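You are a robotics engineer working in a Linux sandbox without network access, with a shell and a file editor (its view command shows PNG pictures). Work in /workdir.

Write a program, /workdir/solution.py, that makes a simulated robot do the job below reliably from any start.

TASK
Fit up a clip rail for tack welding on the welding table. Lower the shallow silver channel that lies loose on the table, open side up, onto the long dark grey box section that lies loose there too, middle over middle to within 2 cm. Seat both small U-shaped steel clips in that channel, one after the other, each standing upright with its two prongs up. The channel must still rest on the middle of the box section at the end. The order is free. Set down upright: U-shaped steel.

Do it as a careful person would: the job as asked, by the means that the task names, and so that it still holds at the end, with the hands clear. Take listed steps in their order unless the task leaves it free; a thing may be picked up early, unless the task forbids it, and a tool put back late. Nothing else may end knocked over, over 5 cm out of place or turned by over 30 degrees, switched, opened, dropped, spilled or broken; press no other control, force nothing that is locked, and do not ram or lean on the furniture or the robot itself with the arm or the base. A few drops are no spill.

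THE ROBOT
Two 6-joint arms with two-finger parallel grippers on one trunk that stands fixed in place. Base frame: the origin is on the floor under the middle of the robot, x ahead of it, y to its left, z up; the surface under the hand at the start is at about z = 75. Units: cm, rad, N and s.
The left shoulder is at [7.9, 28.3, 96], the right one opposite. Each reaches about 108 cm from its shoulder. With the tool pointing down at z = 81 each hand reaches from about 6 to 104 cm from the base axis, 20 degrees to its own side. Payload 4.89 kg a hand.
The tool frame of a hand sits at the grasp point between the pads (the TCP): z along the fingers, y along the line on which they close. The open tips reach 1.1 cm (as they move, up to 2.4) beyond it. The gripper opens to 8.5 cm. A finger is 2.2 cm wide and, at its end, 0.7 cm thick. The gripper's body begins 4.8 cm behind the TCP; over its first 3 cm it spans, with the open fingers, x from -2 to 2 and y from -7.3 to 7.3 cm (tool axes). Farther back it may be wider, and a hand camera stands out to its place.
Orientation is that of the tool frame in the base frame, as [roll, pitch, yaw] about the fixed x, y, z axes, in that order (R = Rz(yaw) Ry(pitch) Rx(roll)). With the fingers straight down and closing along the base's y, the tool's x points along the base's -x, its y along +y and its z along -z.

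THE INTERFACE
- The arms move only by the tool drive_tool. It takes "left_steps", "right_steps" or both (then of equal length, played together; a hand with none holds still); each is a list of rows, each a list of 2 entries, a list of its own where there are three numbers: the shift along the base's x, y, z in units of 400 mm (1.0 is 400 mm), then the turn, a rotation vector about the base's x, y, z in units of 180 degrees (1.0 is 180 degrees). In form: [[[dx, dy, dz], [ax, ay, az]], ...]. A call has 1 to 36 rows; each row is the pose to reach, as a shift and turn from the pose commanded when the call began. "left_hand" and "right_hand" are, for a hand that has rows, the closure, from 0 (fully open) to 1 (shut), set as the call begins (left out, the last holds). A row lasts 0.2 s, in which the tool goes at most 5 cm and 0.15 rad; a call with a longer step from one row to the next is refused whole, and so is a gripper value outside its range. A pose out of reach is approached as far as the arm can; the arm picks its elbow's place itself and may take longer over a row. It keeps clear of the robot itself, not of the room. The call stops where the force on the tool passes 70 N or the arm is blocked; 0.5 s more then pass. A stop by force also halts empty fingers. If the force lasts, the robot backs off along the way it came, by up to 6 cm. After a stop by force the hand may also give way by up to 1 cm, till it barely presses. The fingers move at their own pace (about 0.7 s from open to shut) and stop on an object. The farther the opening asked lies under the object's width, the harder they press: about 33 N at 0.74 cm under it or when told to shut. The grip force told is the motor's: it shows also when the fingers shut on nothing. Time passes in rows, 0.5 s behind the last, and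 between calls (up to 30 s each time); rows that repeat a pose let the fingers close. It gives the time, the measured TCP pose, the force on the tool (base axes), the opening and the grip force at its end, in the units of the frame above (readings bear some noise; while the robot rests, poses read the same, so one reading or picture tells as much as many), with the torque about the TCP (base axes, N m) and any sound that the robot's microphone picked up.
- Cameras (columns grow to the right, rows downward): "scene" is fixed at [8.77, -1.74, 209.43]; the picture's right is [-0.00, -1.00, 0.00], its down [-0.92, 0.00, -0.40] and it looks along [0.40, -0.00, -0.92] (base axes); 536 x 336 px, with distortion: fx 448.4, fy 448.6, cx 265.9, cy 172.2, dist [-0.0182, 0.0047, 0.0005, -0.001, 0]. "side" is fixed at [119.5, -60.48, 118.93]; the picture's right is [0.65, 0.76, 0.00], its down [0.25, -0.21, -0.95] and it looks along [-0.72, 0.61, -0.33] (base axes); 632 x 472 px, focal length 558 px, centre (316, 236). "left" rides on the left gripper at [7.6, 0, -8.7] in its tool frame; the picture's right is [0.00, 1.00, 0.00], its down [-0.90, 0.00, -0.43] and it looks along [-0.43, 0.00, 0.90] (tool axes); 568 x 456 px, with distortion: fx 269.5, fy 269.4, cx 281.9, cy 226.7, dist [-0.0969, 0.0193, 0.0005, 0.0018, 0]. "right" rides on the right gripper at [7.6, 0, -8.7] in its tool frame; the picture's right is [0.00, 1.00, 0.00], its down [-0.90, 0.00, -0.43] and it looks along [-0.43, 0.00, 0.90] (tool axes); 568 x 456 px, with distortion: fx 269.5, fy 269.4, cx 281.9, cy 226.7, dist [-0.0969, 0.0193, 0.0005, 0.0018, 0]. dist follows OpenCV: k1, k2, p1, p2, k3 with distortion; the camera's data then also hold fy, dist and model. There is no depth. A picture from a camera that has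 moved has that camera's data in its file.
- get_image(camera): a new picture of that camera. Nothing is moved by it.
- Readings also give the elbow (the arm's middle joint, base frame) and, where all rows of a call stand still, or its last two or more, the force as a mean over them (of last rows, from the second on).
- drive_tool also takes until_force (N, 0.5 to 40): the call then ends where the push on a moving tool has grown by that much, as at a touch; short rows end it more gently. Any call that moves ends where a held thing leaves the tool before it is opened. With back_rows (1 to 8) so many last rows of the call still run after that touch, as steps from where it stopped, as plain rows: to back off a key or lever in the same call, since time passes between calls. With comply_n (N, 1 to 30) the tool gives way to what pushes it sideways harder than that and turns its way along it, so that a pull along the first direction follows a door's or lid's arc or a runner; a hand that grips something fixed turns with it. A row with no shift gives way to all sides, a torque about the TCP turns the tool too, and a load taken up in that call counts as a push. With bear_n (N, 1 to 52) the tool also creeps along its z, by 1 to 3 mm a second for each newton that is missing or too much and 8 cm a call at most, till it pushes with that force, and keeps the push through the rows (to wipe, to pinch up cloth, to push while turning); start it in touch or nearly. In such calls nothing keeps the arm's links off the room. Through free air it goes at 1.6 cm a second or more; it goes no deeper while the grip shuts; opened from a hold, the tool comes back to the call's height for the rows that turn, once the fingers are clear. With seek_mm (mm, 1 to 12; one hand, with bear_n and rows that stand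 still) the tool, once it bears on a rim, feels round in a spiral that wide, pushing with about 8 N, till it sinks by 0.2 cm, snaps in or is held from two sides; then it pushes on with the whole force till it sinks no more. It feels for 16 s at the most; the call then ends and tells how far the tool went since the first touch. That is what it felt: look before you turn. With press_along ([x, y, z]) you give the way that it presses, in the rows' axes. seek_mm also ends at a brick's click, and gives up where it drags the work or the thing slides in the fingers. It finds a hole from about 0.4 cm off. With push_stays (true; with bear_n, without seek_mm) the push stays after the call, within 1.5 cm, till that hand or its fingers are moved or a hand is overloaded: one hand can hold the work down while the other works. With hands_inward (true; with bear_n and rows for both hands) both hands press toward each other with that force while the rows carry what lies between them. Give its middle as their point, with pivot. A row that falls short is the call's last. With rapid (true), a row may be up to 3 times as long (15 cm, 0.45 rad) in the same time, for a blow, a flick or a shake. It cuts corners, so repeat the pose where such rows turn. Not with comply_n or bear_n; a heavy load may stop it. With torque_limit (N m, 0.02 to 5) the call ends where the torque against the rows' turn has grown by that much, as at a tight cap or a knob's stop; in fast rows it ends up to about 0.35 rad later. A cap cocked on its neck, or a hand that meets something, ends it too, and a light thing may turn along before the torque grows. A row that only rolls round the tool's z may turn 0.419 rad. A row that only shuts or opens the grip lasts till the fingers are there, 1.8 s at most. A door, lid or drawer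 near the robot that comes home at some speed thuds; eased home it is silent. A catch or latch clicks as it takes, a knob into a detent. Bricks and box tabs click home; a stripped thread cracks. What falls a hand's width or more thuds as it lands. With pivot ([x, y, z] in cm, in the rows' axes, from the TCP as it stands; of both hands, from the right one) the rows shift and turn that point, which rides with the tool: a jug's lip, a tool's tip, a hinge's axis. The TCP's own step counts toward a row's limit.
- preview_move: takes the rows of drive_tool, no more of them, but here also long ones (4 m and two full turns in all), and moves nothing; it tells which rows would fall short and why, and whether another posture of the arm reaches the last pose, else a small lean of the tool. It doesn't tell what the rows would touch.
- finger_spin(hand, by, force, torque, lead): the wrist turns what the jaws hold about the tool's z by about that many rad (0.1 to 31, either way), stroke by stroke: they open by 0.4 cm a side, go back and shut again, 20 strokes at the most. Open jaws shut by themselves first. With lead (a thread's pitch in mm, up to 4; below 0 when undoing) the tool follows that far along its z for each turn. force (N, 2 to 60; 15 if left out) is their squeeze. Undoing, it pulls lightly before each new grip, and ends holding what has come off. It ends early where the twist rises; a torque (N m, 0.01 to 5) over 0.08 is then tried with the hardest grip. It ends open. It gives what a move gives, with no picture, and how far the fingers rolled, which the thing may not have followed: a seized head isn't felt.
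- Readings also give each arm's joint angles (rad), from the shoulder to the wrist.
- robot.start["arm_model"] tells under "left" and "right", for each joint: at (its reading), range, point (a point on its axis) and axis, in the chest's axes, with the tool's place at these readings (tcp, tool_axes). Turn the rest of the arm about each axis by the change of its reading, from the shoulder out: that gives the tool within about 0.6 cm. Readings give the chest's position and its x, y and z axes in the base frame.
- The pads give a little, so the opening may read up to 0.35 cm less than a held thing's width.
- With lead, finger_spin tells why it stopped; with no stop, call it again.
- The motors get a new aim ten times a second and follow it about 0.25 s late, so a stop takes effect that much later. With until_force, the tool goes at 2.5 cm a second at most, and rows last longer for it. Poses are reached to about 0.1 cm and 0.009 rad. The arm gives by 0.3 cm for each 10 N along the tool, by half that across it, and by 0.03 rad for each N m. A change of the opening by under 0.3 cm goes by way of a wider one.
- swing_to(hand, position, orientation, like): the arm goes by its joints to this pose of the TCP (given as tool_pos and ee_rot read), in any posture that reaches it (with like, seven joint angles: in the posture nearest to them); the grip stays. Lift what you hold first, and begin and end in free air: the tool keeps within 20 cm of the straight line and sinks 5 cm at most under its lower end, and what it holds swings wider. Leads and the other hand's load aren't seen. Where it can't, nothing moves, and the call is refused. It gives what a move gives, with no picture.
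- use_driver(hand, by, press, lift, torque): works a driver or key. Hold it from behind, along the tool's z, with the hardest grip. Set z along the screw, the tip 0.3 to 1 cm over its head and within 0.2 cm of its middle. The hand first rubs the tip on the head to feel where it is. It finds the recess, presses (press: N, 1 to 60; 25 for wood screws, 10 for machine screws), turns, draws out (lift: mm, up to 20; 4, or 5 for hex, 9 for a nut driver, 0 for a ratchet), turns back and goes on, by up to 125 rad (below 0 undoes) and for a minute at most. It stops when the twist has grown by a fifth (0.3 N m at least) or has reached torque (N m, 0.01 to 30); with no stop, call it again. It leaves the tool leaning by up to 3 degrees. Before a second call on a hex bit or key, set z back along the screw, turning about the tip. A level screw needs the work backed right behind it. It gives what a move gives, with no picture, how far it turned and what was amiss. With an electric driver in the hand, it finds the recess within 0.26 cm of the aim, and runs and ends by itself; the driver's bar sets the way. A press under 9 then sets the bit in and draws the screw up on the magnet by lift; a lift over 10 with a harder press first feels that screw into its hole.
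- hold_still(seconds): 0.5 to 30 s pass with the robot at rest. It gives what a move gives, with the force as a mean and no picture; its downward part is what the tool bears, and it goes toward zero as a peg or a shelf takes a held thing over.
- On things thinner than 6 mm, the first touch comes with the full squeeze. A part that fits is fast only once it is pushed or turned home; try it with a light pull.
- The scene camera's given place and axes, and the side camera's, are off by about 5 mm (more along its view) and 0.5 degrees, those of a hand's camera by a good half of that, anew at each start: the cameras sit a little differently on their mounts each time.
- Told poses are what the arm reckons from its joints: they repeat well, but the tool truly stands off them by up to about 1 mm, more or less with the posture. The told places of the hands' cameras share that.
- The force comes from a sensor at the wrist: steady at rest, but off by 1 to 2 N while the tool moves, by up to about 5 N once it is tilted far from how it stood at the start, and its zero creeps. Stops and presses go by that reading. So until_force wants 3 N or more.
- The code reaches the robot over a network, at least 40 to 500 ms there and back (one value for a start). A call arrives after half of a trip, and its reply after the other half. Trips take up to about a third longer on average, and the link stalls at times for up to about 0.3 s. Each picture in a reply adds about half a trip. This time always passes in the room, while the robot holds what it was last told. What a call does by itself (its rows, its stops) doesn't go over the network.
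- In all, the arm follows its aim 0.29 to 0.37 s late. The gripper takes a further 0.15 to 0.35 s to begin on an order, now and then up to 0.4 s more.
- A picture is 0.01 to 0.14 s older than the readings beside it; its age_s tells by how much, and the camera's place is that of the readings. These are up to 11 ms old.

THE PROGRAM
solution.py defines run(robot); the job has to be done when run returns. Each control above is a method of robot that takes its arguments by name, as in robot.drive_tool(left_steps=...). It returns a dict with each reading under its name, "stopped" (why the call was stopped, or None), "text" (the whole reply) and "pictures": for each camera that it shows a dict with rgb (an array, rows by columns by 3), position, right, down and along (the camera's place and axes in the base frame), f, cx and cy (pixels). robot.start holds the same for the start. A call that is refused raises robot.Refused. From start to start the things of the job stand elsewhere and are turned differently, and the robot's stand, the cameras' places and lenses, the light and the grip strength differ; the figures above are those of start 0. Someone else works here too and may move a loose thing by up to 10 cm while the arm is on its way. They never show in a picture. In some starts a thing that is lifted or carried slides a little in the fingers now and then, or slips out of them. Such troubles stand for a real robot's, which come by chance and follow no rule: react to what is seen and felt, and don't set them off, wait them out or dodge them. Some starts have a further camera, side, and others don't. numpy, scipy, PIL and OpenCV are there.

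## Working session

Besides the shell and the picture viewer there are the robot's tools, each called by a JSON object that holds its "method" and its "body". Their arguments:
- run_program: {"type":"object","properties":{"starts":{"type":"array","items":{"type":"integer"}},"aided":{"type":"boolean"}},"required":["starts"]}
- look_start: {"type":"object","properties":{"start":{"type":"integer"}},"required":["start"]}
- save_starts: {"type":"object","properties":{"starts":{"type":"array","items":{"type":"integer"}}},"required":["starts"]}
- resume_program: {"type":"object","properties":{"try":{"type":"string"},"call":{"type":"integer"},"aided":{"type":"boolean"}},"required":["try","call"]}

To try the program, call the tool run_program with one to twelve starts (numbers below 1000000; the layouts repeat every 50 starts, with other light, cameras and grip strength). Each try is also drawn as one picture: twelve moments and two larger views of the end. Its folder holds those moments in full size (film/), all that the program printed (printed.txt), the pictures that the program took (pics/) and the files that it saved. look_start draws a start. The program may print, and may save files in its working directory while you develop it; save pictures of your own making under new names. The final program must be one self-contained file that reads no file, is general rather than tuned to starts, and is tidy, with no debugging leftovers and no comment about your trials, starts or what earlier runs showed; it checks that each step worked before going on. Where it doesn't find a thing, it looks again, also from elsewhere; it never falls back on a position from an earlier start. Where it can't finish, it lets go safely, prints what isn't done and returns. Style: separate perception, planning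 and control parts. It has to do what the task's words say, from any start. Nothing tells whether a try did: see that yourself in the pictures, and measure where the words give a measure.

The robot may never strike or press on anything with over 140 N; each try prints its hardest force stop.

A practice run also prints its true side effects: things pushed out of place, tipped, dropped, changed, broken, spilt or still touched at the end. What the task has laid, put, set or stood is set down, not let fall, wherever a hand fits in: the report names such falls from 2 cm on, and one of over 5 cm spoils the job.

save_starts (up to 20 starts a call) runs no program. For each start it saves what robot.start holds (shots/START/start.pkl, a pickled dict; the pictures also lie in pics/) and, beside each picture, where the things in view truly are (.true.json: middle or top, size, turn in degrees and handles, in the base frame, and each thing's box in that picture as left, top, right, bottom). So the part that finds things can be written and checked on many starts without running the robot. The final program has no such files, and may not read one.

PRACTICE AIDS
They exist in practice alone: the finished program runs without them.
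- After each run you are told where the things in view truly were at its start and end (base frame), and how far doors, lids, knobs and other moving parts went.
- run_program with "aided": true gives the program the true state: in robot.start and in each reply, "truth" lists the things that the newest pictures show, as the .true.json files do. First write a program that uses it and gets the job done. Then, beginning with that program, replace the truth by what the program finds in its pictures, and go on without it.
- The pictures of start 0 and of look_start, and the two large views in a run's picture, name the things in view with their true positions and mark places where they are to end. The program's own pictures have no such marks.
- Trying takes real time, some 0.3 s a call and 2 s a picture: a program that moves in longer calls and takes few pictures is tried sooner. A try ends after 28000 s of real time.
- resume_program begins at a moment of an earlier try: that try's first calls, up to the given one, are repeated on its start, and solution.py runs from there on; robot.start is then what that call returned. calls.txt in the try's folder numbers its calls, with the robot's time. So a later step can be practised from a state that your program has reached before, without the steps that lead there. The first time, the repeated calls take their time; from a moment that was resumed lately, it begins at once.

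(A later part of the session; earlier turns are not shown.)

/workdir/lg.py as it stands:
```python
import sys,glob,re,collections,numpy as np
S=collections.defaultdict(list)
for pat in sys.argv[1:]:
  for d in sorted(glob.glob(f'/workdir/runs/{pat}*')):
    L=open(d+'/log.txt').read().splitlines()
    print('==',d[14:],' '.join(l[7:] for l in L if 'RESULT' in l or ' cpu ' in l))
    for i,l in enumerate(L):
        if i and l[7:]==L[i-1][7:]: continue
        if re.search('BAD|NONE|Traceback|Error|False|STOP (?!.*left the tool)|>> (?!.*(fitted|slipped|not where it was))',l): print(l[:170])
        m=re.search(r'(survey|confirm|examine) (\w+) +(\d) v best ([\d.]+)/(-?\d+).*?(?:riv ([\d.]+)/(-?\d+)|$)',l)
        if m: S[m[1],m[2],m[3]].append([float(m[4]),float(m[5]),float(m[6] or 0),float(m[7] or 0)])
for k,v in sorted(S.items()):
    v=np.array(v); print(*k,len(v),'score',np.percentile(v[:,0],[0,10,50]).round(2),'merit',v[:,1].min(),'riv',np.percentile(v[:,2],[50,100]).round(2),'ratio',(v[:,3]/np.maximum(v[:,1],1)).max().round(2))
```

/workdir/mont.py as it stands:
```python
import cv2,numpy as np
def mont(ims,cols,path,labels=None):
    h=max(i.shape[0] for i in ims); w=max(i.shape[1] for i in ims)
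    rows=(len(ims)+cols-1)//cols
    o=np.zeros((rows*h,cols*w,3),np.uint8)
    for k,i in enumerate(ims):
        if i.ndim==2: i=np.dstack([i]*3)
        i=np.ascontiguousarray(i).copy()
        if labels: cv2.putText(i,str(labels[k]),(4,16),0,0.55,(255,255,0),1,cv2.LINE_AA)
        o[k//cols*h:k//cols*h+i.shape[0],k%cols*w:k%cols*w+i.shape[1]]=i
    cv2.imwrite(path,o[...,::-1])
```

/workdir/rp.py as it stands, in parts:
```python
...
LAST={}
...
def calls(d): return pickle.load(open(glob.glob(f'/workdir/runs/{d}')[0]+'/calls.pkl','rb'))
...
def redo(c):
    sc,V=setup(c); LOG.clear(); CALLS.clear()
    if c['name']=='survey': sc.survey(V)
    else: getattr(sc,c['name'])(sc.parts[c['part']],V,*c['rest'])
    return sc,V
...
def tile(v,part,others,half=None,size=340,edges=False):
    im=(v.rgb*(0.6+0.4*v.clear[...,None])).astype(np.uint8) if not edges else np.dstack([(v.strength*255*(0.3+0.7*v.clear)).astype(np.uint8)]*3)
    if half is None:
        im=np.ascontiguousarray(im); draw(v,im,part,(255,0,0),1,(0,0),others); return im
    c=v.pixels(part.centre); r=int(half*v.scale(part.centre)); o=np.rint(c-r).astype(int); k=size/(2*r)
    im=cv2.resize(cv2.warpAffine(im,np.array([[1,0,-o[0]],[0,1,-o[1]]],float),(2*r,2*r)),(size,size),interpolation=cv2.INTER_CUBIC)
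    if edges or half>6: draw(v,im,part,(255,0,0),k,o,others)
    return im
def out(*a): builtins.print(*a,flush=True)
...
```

{"method": "run_program", "body": {"starts": [12,13,14,16,17,18], "aided": true}}

```text
start 12: the program ran to its end; ended at 94 s after 47 calls; force stops 0; side effects: cell offcut tipped; picture: runs/012_start12/film.png
truly, at the start (base frame, cm): 240 mm steel channel middle [94.9, 4.6, 75.8], turned -90.0 degrees; 300 mm box section offcut middle [82.1, -6.8, 77.0], turned 105.0 degrees; u-shaped spacer middle [56.8, -4.4, 77.1], turned -3.0 degrees; u-shaped spacer middle [52.7, 3.9, 77.1], turned 102.0 degrees; tube handle middle [83.3, -48.6, 76.4], turned -148.0 degrees
truly, at the end (base frame, cm): 240 mm steel channel middle [75.4, -8.9, 75.8], turned -78.0 degrees; 300 mm box section offcut middle [82.1, -6.8, 77.0], turned 105.0 degrees; u-shaped spacer middle [56.8, -4.4, 77.1], turned -3.0 degrees; u-shaped spacer middle [52.7, 3.9, 77.1], turned 102.0 degrees; tube handle middle [83.3, -48.6, 76.4], turned -148.0 degrees
truly, parts that move: locking pliers lever turns from 0 (shut) to 30 (open) degrees: 0 at the start, 0 to 0 on the way, 0 at the end; locking pliers lever turns from 0 (shut) to 30 (open) degrees: 0 at the start, 0 to 0 on the way, 0 at the end; locking pliers lever turns from 0 (shut) to 30 (open) degrees: 0 at the start, 0 to 0 on the way, 0 at the end; locking pliers lever turns from 0 (shut) to 30 (open) degrees: 0 at the start, 0 to 0 on the way, 0 at the end; locking pliers lever turns from 0 (shut) to 30 (open) degrees: 0 at the start, 0 to 0 on the way, 0 at the end

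start 13: the program ran to its end; ended at 148 s after 73 calls; force stops 0; side effects: cell offcut tipped; picture: runs/012_start13/film.png
truly, at the start (base frame, cm): 240 mm steel channel middle [86.7, -9.9, 75.8], turned -90.0 degrees; 300 mm box section offcut middle [64.0, -10.5, 77.0], turned 51.0 degrees; u-shaped spacer middle [67.9, 20.6, 77.1], turned -145.0 degrees; u-shaped spacer middle [57.7, -26.1, 77.1], turned -81.0 degrees; tube handle middle [83.4, -43.5, 76.4], turned -148.0 degrees
truly, at the end (base frame, cm): 240 mm steel channel middle [69.5, -15.4, 75.8], turned -131.0 degrees; 300 mm box section offcut middle [64.0, -10.5, 77.0], turned 51.0 degrees; u-shaped spacer middle [67.9, 20.6, 77.1], turned -145.0 degrees; u-shaped spacer middle [57.7, -26.1, 77.1], turned -81.0 degrees; tube handle middle [83.4, -43.5, 76.4], turned -148.0 degrees
truly, parts that move: locking pliers lever turns from 0 (shut) to 30 (open) degrees: 0 at the start, 0 to 0 on the way, 0 at the end

start 14: the program ran to its end; ended at 171 s after 94 calls; force stops 0; side effects: cell offcut tipped; cell offcut was dropped, not set down; picture: runs/012_start14/film.png
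truly, at the start (base frame, cm): 240 mm steel channel middle [97.7, 10.2, 75.8], turned -90.0 degrees; 300 mm box section offcut middle [70.4, -6.8, 77.0], turned -114.0 degrees; u-shaped spacer middle [75.9, 20.0, 77.1], turned -162.0 degrees; u-shaped spacer middle [60.8, -28.3, 77.1], turned 38.0 degrees; tube handle middle [83.3, -38.6, 76.4], turned -148.0 degrees
truly, at the end (base frame, cm): 240 mm steel channel middle [63.8, -3.6, 75.8], turned -119.0 degrees; 300 mm box section offcut middle [70.4, -6.8, 77.0], turned -114.0 degrees; u-shaped spacer middle [75.9, 20.0, 77.1], turned -162.0 degrees; u-shaped spacer middle [60.8, -28.3, 77.1], turned 38.0 degrees; tube handle middle [83.3, -38.6, 76.4], turned -148.0 degrees
truly, parts that move: locking pliers lever turns from 0 (shut) to 30 (open) degrees: 0 at the start, 0 to 0 on the way, 0 at the end; locking pliers lever turns from 0 (shut) to 30 (open) degrees: 0 at the start, 0 to 0 on the way, 0 at the end; locking pliers lever turns from 0 (shut) to 30 (open) degrees: 0 at the start, 0 to 0 on the way, 0 at the end; locking pliers lever turns from 0 (shut) to 30 (open) degrees: 0 at the start, 0 to 0 on the way, 0 at the end; locking pliers lever turns from 0 (shut) to 30 (open) degrees: 0 at the start, 0 to 0 on the way, 0 at the end; locking pliers lever turns from 0 (shut) to 30 (open) degrees: 0 at the start, 0 to 0 on the way, 0 at the end

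start 16: the program ran to its end; ended at 291 s after 145 calls; force stops 0; side effects: none; picture: runs/012_start16/film.png
truly, at the start (base frame, cm): 240 mm steel channel middle [82.8, 11.0, 75.8], turned -90.0 degrees; 300 mm box section offcut middle [58.9, 1.8, 77.0], turned 175.0 degrees; u-shaped spacer middle [51.3, 23.8, 77.1], turned 134.0 degrees; u-shaped spacer middle [66.0, -10.3, 77.1], turned 111.0 degrees; tube handle middle [73.3, -38.6, 76.4], turned -148.0 degrees; locking pliers middle [87.0, 35.7, 75.8], turned 167.0 degrees; locking pliers lever middle [89.0, 35.9, 75.8], turned to 0.0 degrees (shut 0.0, open 30.0)
truly, at the end (base frame, cm): 240 mm steel channel middle [58.9, 1.6, 79.8], turned -4.0 degrees; 300 mm box section offcut middle [58.9, 1.8, 77.0], turned 176.0 degrees; u-shaped spacer middle [51.3, 23.8, 77.1], turned 134.0 degrees; u-shaped spacer middle [66.0, -10.3, 77.1], turned 111.0 degrees; tube handle middle [73.3, -38.6, 76.4], turned -148.0 degrees
truly, parts that move: locking pliers lever turns from 0 (shut) to 30 (open) degrees: 0 at the start, 0 to 0 on the way, 0 at the end; locking pliers lever turns from 0 (shut) to 30 (open) degrees: 0 at the start, 0 to 0 on the way, 0 at the end; locking pliers lever turns from 0 (shut) to 30 (open) degrees: 0 at the start, 0 to 0 on the way, 0 at the end; locking pliers lever turns from 0 (shut) to 30 (open) degrees: 0 at the start, 0 to 0 on the way, 0 at the end

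start 17: the program ran to its end; ended at 130 s after 60 calls; force stops 0; side effects: long offcut was pushed out of place; picture: runs/012_start17/film.png
truly, at the start (base frame, cm): 240 mm steel channel middle [84.2, 3.6, 75.8], turned -90.0 degrees; 300 mm box section offcut middle [71.0, -5.7, 77.0], turned -90.0 degrees; u-shaped spacer middle [72.3, 25.4, 77.1], turned -74.0 degrees; u-shaped spacer middle [79.2, -20.3, 77.1], turned 37.0 degrees; tube handle middle [83.3, -38.6, 76.4], turned -148.0 degrees
truly, at the end (base frame, cm): 240 mm steel channel middle [76.8, -9.1, 75.8], turned -57.0 degrees; 300 mm box section offcut middle [79.2, -3.8, 77.0], turned -60.0 degrees; u-shaped spacer middle [72.3, 25.4, 77.1], turned -74.0 degrees; u-shaped spacer middle [84.4, -20.2, 77.1], turned -42.0 degrees; tube handle middle [83.3, -38.6, 76.4], turned -148.0 degrees
truly, parts that move: locking pliers lever turns from 0 (shut) to 30 (open) degrees: 0 at the start, 0 to 0 on the way, 0 at the end; locking pliers lever turns from 0 (shut) to 30 (open) degrees: 0 at the start, 0 to 0 on the way, 0 at the end; locking pliers lever turns from 0 (shut) to 30 (open) degrees: 0 at the start, 0 to 0 on the way, 0 at the end

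start 18: the program ran to its end; ended at 389 s after 187 calls; force stops 0; side effects: none; picture: runs/012_start18/film.png
truly, at the start (base frame, cm): 240 mm steel channel middle [89.9, -18.7, 75.8], turned -90.0 degrees; 300 mm box section offcut middle [65.8, 10.1, 77.0], turned -102.0 degrees; u-shaped spacer middle [49.6, 30.3, 77.1], turned -18.0 degrees; u-shaped spacer middle [42.3, -7.3, 77.1], turned -116.0 degrees; tube handle middle [73.3, -48.6, 76.4], turned -148.0 degrees; locking pliers middle [87.0, 25.7, 75.8], turned 167.0 degrees; tube tote handle middle [77.6, 63.1, 80.9], turned to 0.0 degrees (shut 0.0, open 95.0); locking pliers lever middle [89.0, 25.9, 75.8], turned to 0.0 degrees (shut 0.0, open 30.0)
truly, at the end (base frame, cm): 240 mm steel channel middle [65.3, 9.5, 79.8], turned -102.0 degrees; 300 mm box section offcut middle [65.9, 10.1, 77.0], turned -102.0 degrees; u-shaped spacer middle [49.6, 30.3, 77.1], turned -18.0 degrees; u-shaped spacer middle [42.3, -7.3, 77.1], turned -116.0 degrees; locking pliers middle [87.0, 25.7, 75.8], turned 167.0 degrees; locking pliers lever middle [89.0, 25.9, 75.8], turned to 0.0 degrees (shut 0.0, open 30.0); tube handle middle [73.3, -48.6, 76.4], turned -148.0 degrees
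truly, parts that move: tube tote handle turns from 0 (shut) to 95 (open) degrees: 0 at the start, 0 to 0 on the way, 0 at the end; locking pliers lever turns from 0 (shut) to 30 (open) degrees: 0 at the start, 0 to 0 on the way, 0 at the end; locking pliers lever turns from 0 (shut) to 30 (open) degrees: 0 at the start, 0 to 0 on the way, 0 at the end; locking pliers lever turns from 0 (shut) to 30 (open) degrees: 0 at the start, 0 to 0 on the way, 0 at the end; locking pliers lever turns from 0 (shut) to 30 (open) degrees: 0 at the start, 0 to 0 on the way, 0 at the end
```

```bash
cd /workdir && python3 lg.py 012 | grep -v "Not done" | grep -v "^survey"; grep -h -e DROP runs/012*/log.txt
```

```text
== 012_start12 RESULT FAIL [-0.3  7.  -1.2] [ -8.3 -17.3   1.3] 0 [-17.2 -19.5   1.3] 0 cpu 28 rss 483
  76.8   6 examine chan 3 v best 0.44/806 (exp 0.04/-708) riv 0.19/200 err [-2.09  0.12 -0.  ] yaw 0 tilt 180/180 BAD
  76.8 >> Looking again: there is no safe way to move the channel as it seems to lie.
  93.3   7 examine chan 3 v best 0.40/667 exp riv 0.22/38 err [-1.91  0.12 -0.  ] yaw 0 tilt 180/180 BAD
  93.3 >> Looking again: there is no safe way to move the channel as it seems to lie.
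== 012_start13 RESULT FAIL [-0.3 -7.4 -1.2] [-26.1 -24.8   1.3] 0 [15.8 -1.9  1.3] 0 cpu 45 rss 483
  73.8   5 confirm chan 1 v best 0.45/582 (exp 0.01/-308) riv 0.45/582 err [-6.38 -0.12  0.  ] yaw 0 tilt 0/0 BAD
 133.0 >> Looking again: there is no safe way to move the channel as it seems to lie.
 148.1 >> Looking again: there is no safe way to move the channel as it seems to lie.
== 012_start14 RESULT FAIL [-0.2 -7.3 -1.2] [-26.5  -0.9   1.3] 0 [23.1  9.4  1.3] 0 cpu 44 rss 461
  87.1 >> Looking again: the fingers did not get hold of the channel.
 155.7   14 examine chan 3 v best 0.37/560 (exp 0.04/-661) riv 0.31/404 err [3.8  0.08 0.  ] yaw 1 tilt 180/180 BAD
 155.7 >> Looking again: there is no safe way to move the channel as it seems to lie.
 170.9 >> Looking again: there is no safe way to move the channel as it seems to lie.
== 012_start16 RESULT FAIL [-0.   0.2  2.8] [-9.1 21.6 -2.7] 0 [  7.9 -11.4  -2.7] 0 cpu 55 rss 482
 186.5   12 confirm chan 1 v best 0.41/497 exp  err [0.68 0.03 0.16] yaw -1 tilt 19/18 BAD
 268.7   19 confirm box  2 v best 0.57/181 exp riv 0.06/-72 err [ 0.45 -0.45  0.  ] yaw -1 tilt 0/0 BAD
== 012_start17 RESULT FAIL [ 3.4 -4.7 -1.2] [-31.4  15.    1.3] 0 [13.4  0.3  1.3] 0 cpu 36 rss 461
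  62.1   3 examine chan 3 v best 0.26/568 (exp 0.01/-865) riv 0.31/439 err [5.03 0.   0.  ] yaw -0 tilt 0/0 BAD
  77.9   4 confirm chan 1 v best 0.40/481 exp riv 0.50/575 err [5.26 0.11 0.  ] yaw -0 tilt 0/0 BAD
  80.5   5 confirm chan 1 v best 0.31/409 exp riv 0.39/517 err [5.26 0.12 0.  ] yaw -0 tilt 0/0 BAD
 112.5   6 examine chan 3 v best 0.25/200 (exp 0.06/-559) riv 0.20/181 err [11.13  0.16 -0.  ] yaw -0 tilt 180/0 BAD
 112.5 >> Looking again: there is no safe way to move the channel as it seems to lie.
 129.8   7 examine chan 3 v best 0.29/333 exp riv 0.27/273 err [10.67  0.03 -0.  ] yaw -1 tilt 180/0 BAD
 129.8 >> Looking again: there is no safe way to move the channel as it seems to lie.
== 012_start18 RESULT FAIL [ 0.7 -0.5  2.8] [-17.1 -19.7  -2.7] 0 [ 21.2 -19.   -2.7] 0 cpu 66 rss 483
  57.4   3 examine chan 3 v NONE (exp 0.01/-829) riv 0.06/-163 err [0.03 2.91 8.68] yaw -17 tilt 0/0 BAD
 250.2   17 examine chan 3 v best 0.36/1096 (exp 0.07/-490) riv 0.34/950 err [-0.17 -0.19  0.76] yaw -1 tilt 21/0 BAD
 265.4   18 confirm chan 1 v best 0.35/313 exp riv 0.27/206 err [ 0.06 -0.45  0.67] yaw -1 tilt 21/0 BAD
 267.6   19 confirm chan 1 v best 0.36/434 exp riv 0.22/166 err [ 0.11 -0.44  0.67] yaw -1 tilt 21/0 BAD
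 342.6   24 confirm chan 1 v best 0.25/217 exp riv 0.26/84 err [ 0.49 -0.19 -0.7 ] yaw -1 tilt 18/18 BAD
 352.1   25 confirm box  2 v best 0.44/113 exp riv 0.26/58 err [0.33 0.73 0.  ] yaw -1 tilt 0/0 BAD
 373.7   26 examine box  3 v NONE (exp 0.17/28) riv 0.16/2 err [-0.17  0.39  0.  ] yaw -0 tilt 0/0
confirm box 2 2 score [0.44 0.45 0.5 ] merit 113.0 riv [0.16 0.26] ratio 0.51
confirm chan 1 56 score [0.25 0.32 0.4 ] merit 217.0 riv [0.36 0.5 ] ratio 1.26
examine box 3 1 score [0.31 0.31 0.31] merit 426.0 riv [0.21 0.21] ratio 0.35
examine box 5 1 score [0.2 0.2 0.2] merit 181.0 riv [0.18 0.18] ratio 0.63
examine chan 1 1 score [0.39 0.39 0.39] merit 350.0 riv [0.56 0.56] ratio 0.96
examine chan 2 1 score [0.45 0.45 0.45] merit 999.0 riv [0.23 0.23] ratio 0.29
examine chan 3 23 score [0.25 0.29 0.41] merit 200.0 riv [0.32 0.42] ratio 0.9
examine chan 5 1 score [0.33 0.33 0.33] merit 1389.0 riv [0.25 0.25] ratio 0.55
  59.7 DROP d 2.7 yaw -0.05 [([75.4, -8.9, 75.8], -78.0, 180)]
  42.4 DROP d -3.4 yaw 0.30 [([69.5, -13.4, 75.8], -127.0, 0)]
 119.1 DROP d -3.2 yaw -0.05 [([69.5, -15.4, 75.8], -131.0, 180)]
 139.8 DROP d 3.1 yaw -0.05 [([63.8, -3.6, 75.8], -119.0, 180)]
  44.3 DROP d 3.5 yaw 0.60 [([60.2, -6.6, 75.8], 4.0, 0)]
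  91.4 DROP d 4.1 yaw 0.05 [([58.7, -3.2, 75.8], -5.0, 0)]
 163.3 DROP d 3.8 yaw 0.90 [([58.5, -2.8, 79.0], 43.0, 18)]
 204.5 DROP d 4.0 yaw -0.05 [([58.5, -2.9, 75.8], -4.0, 0)]
  44.2 DROP d 3.5 yaw 0.30 [([64.9, -6.6, 75.8], -87.0, 0)]
  98.0 DROP d -2.3 yaw 0.60 [([76.8, -9.1, 75.8], -57.0, 0)]
  41.5 DROP d -2.8 yaw -0.30 [([70.7, 7.9, 75.8], -103.0, 0)]
 192.3 DROP d 3.5 yaw 0.60 [([57.4, 9.6, 75.8], -95.0, 0)]
 238.1 DROP d 3.2 yaw 0.05 [([61.5, 10.4, 75.8], -102.0, 0)]
 310.2 DROP d 2.5 yaw -0.90 [([60.4, 11.3, 78.7], -143.0, 18)]
```

```bash
cd /workdir && export OMP_NUM_THREADS=1 && python3 - <<'EOF'
from rp import *
C=calls('012_start17')
for i in (2,3,5,6): out(i,C[i]['t'],[(t['centre'],t['yaw'],t['tilt']) for t in C[i]['truth'] if 'channel' in t['name'] or 'box sec' in t['name']])
ims=[]
for d,i in (('012_start12',6),('012_start17',3),('012_start18',26)):
    redo(calls(d)[i]); s=LAST['s']; ims+=[tile(v,s.part,s.others,20,400)[60:340] for v in s.views]
mont(ims,3,'v/rp.png')
EOF
```

```text
2 26.9 [([84.2, 3.6, 75.8], -90.0, 0), ([71.0, -5.7, 77.0], -90.0, 0)]
3 62.1 [([64.9, -6.6, 75.8], -87.0, 0), ([71.0, -5.7, 77.0], -90.0, 0)]
5 80.5 [([64.9, -6.6, 75.8], -87.0, 0), ([71.0, -5.7, 77.0], -90.0, 0)]
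6 112.5 [([76.8, -9.1, 75.8], -57.0, 0), ([79.2, -3.8, 77.0], -60.0, 0)]
```

View /workdir/v/rp.png

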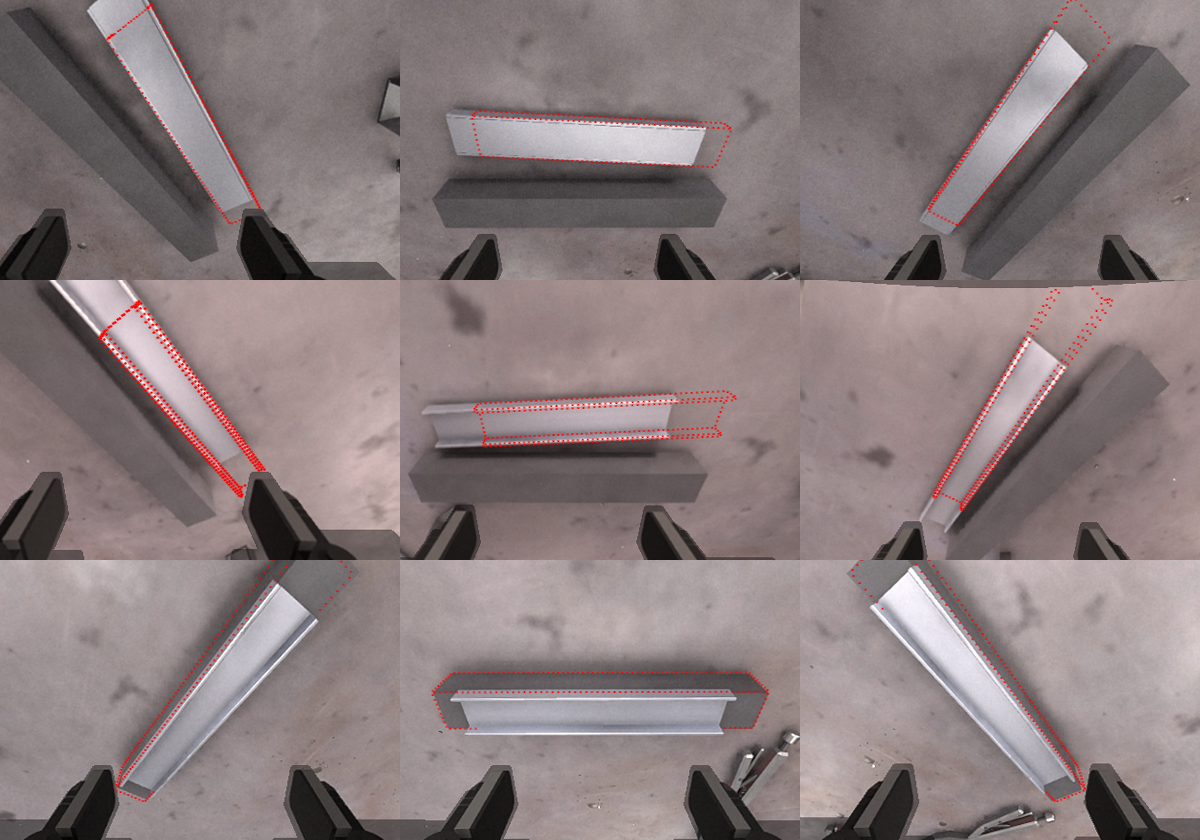

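```bash
cd /workdir && ls && cat mk.sh && wc -l src/* && cat src/a_geometry.py
```

```text
cal.pkl
cal1.py
cal2.py
cal3.py
cal4.py
chdrops.py
collect.py
ctl0.py
dev.py
devwrap.py
drops.py
lg.py
mk.sh
mont.py
mounts.pkl
pics
reach.py
rp.py
runs
shots
solution.py
src
start0
sub.py
t_clutter.py
t_held.py
t_show.py
t_survey.py
t_track.py
truth.py
v
#!/bin/bash
# usage: mk.sh [dev [prelude.py]]
cd /workdir
cat src/a_geometry.py src/b_perception.py src/b_scene.py src/c_planning.py src/d_control.py src/e_job.py > solution.py
if [ "$1" = dev ]; then cat devwrap.py $2 >> solution.py; fi
OMP_NUM_THREADS=1 python3 -B -c "import solution" && wc -l solution.py
  213 src/a_geometry.py
  327 src/b_perception.py
  204 src/b_scene.py
  350 src/c_planning.py
   94 src/d_control.py
  227 src/e_job.py
 1415 total
"""Fit up a clip rail: the channel goes onto the box section, two clips go into the channel.

Parts: geometry, perception (edge models fitted to hand camera pictures), planning (reach,
grasps, viewpoints), control (guarded motions) and the job that ties them together.
Lengths are in cm, angles in rad, poses are 4 x 4 matrices in the base frame.
"""
import copy
import functools
import itertools
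from dataclasses import dataclass

import cv2
import numpy as np
from scipy.spatial.transform import Rotation

# ---------------------------------------------------------------------------------------------
# Geometry
# ---------------------------------------------------------------------------------------------

TABLE_Z = 75.0
HANDS = ("left", "right")
SIDE = {"left": 1.0, "right": -1.0}
OTHER = {"left": "right", "right": "left"}
X, Y, Z = np.eye(3)
DEG = np.pi / 180
TOOL_DOWN = np.diag([-1.0, 1.0, -1.0])


def unit(vector):
    return vector / np.linalg.norm(vector)


def wrap(angle, period=2 * np.pi):
    return (angle + period / 2) % period - period / 2


def turn(rotvec):
    return Rotation.from_rotvec(rotvec).as_matrix()


def rotvec_of(rotation):
    return Rotation.from_matrix(rotation).as_rotvec()


def frame(position=(0, 0, 0), rotation=np.eye(3)):
    pose = np.eye(4)
    pose[:3, :3], pose[:3, 3] = rotation, position
    return pose


def inverse(pose):
    return frame(-pose[:3, :3].T @ pose[:3, 3], pose[:3, :3].T)


def apply(pose, points):
    return points @ pose[:3, :3].T + pose[:3, 3]


def shifted(pose, shift):
    return frame(pose[:3, 3] + shift, pose[:3, :3])


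def turn_about(point, rotvec):
    rotation = turn(rotvec)
    return frame(point - rotation @ point, rotation)


def heading(vector):
    return np.arctan2(vector[1], vector[0])


def swing(a, b):
    """Rotation vector of the shortest turn from one unit vector to another."""
    axis = np.cross(a, b)
    sine = np.linalg.norm(axis)
    return axis * np.arctan2(sine, a @ b) / max(sine, 1e-9)


class Shape:
    """A rigid body made of axis-aligned slabs, with sample points along its edges."""

    def __init__(self, slabs, edges=None, spacing=0.5):
        self.slabs = np.sort(np.array(slabs, float), axis=1)
        self.size = self.slabs[:, 1].max(0) - self.slabs[:, 0].min(0)
        self.edges = np.array(self._slab_edges() if edges is None else edges, float)
        self.corners = np.unique(self.edges.reshape(-1, 3), axis=0)
        points, steps = [], []
        for a, b in self.edges:
            count = int(round(np.linalg.norm(b - a) / spacing))
            points += [a + (b - a) * (i + 0.5) / count for i in range(count)]
            steps += [(b - a) / max(count, 1)] * count
        self.points, self.steps = np.array(points), np.array(steps)
        self.outline = np.vstack([self.points, self.corners])

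    def _slab_edges(self):
        edges = []
        for slab in self.slabs:
            corners = np.array(list(itertools.product(*slab.T)))
            edges += [(a, b) for a, b in itertools.combinations(corners, 2) if (a != b).sum() == 1]
        return edges

    def distance(self, points):
        """Signed distance of points (own frame) from the body."""
        beyond = np.maximum(self.slabs[:, 0] - points[:, None], points[:, None] - self.slabs[:, 1])
        outside = np.linalg.norm(np.maximum(beyond, 0), axis=2)
        return (outside + np.minimum(beyond.max(2), 0)).min(1)

    def hides(self, eye, points, grow=-0.02):
        """Which points (own frame) the body hides from the eye."""
        ray = (points - eye)[:, None] + 1e-9
        low = (self.slabs[:, 0] - grow - eye) / ray
        high = (self.slabs[:, 1] + grow - eye) / ray
        enter, leave = np.minimum(low, high).max(2), np.maximum(low, high).min(2)
        return ((enter < leave) & (enter < 1) & (enter > 0)).any(1)


def extruded(length, outlines, plates, spacing):
    """A profile in the y-z plane, drawn out along x."""
    half, edges = length / 2, []
    for outline in outlines:
        for a, b in zip(outline, outline[1:] + outline[:1]):
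            edges += [((-half, *a), (half, *a))] + [((x, *a), (x, *b)) for x in (-half, half)]
    return Shape([((-half, *a), (half, *b)) for a, b in plates], edges, spacing)


def u_section(length, width, height, wall, spacing):
    y, z = width / 2, height / 2
    half = [(y, -z), (y, z), (y - wall, z), (y - wall, wall - z)]
    outline = half + [(-a, b) for a, b in reversed(half)]
    plates = [((-y, -z), (y, wall - z)), ((-y, -z), (wall - y, z)), ((y - wall, -z), (y, z))]
    return extruded(length, [outline], plates, spacing)


def square_section(length, width, spacing):
    y = width / 2
    return extruded(length, [[(y, -y), (y, y), (-y, y), (-y, -y)]], [((-y, -y), (y, y))], spacing)


CHANNEL_WALL, CLIP_WALL = 0.3, 0.2
BOX = square_section(30.0, 4.0, 0.5)
CHANNEL = u_section(24.0, 4.0, 1.6, CHANNEL_WALL, 0.5)
CLIP = u_section(1.8, 4.4, 4.2, CLIP_WALL, 0.42)

MAX_OPENING = 8.5
PAD_HALF_WIDTH, PAD_THICKNESS, PAD_LENGTH = 1.1, 0.75, 3.75


def tip_reach(opening):
    """How far the finger tips stand beyond the TCP."""
    return float(np.interp(opening, [2.0, 4.0, 5.5, 7.0, 8.5], [2.42, 2.27, 2.0, 1.65, 1.1]))


@functools.lru_cache(maxsize=None)
def gripper_shape(opening):
    """Fingers, links, body, camera and wrist in the tool frame."""
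    y, tip = opening / 2, tip_reach(opening)
    root = tip - PAD_LENGTH
    slabs = [((-2.0, -3.8, -8.0), (2.0, 3.8, -5.3)), ((-3.8, -4.3, -16.0), (3.8, 4.3, -7.0)),
             ((3.8, -2.3, -13.0), (10.0, 2.3, -7.5)), ((-5.0, -5.0, -30.0), (5.0, 5.0, -16.0))]
    for s in (-1, 1):
        slabs += [((-PAD_HALF_WIDTH, s * y, root), (PAD_HALF_WIDTH, s * (y + PAD_THICKNESS), tip)),
                  ((-0.8, s * y, root), (0.8, s * (y + 1.3), tip - 1.5)),
                  ((-1.4, s * y, -5.0), (1.4, s * (y + 3.1), root)),
                  ((-2.0, s * min(y, 2.0), -10.0), (2.0, s * max(y + 3.1, 6.0), root - 1.3))]
    return Shape(slabs, spacing=1.0)


@dataclass(eq=False)
class Body:
    """A shape at a pose."""

    shape: Shape
    pose: np.ndarray

    @property
    def centre(self):
        return self.pose[:3, 3]

    @property
    def corners(self):
        return apply(self.pose, self.shape.corners)

    @property
    def outline(self):
        return apply(self.pose, self.shape.outline)

    @property
    def foot(self):
        return self.corners[:, 2].min()

    @property
    def top(self):
        return self.corners[:, 2].max()

    @property
    def tilt(self):
        return np.arccos(np.clip(self.pose[2, 2], -1, 1))

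    def gap(self, other):
        """Free distance to another body; negative where they overlap."""
        return min(b.shape.distance(apply(inverse(b.pose), a.outline)).min()
                   for a, b in ((self, other), (other, self)))

    def mismatch(self, other):
        """How far the corners of two placings of one shape lie from each other at most."""
        return np.linalg.norm(self.corners[:, None] - other.corners, axis=2).min(1).max()

    def laid(self, up, level):
        """This body turned so that its own axis up points upward, with its foot at a level."""
        rotation = turn(swing(self.pose[:3, :3] @ up, Z)) @ self.pose[:3, :3]
        return Body(self.shape, frame((*self.centre[:2], level + abs(up) @ self.shape.size / 2), rotation))
```

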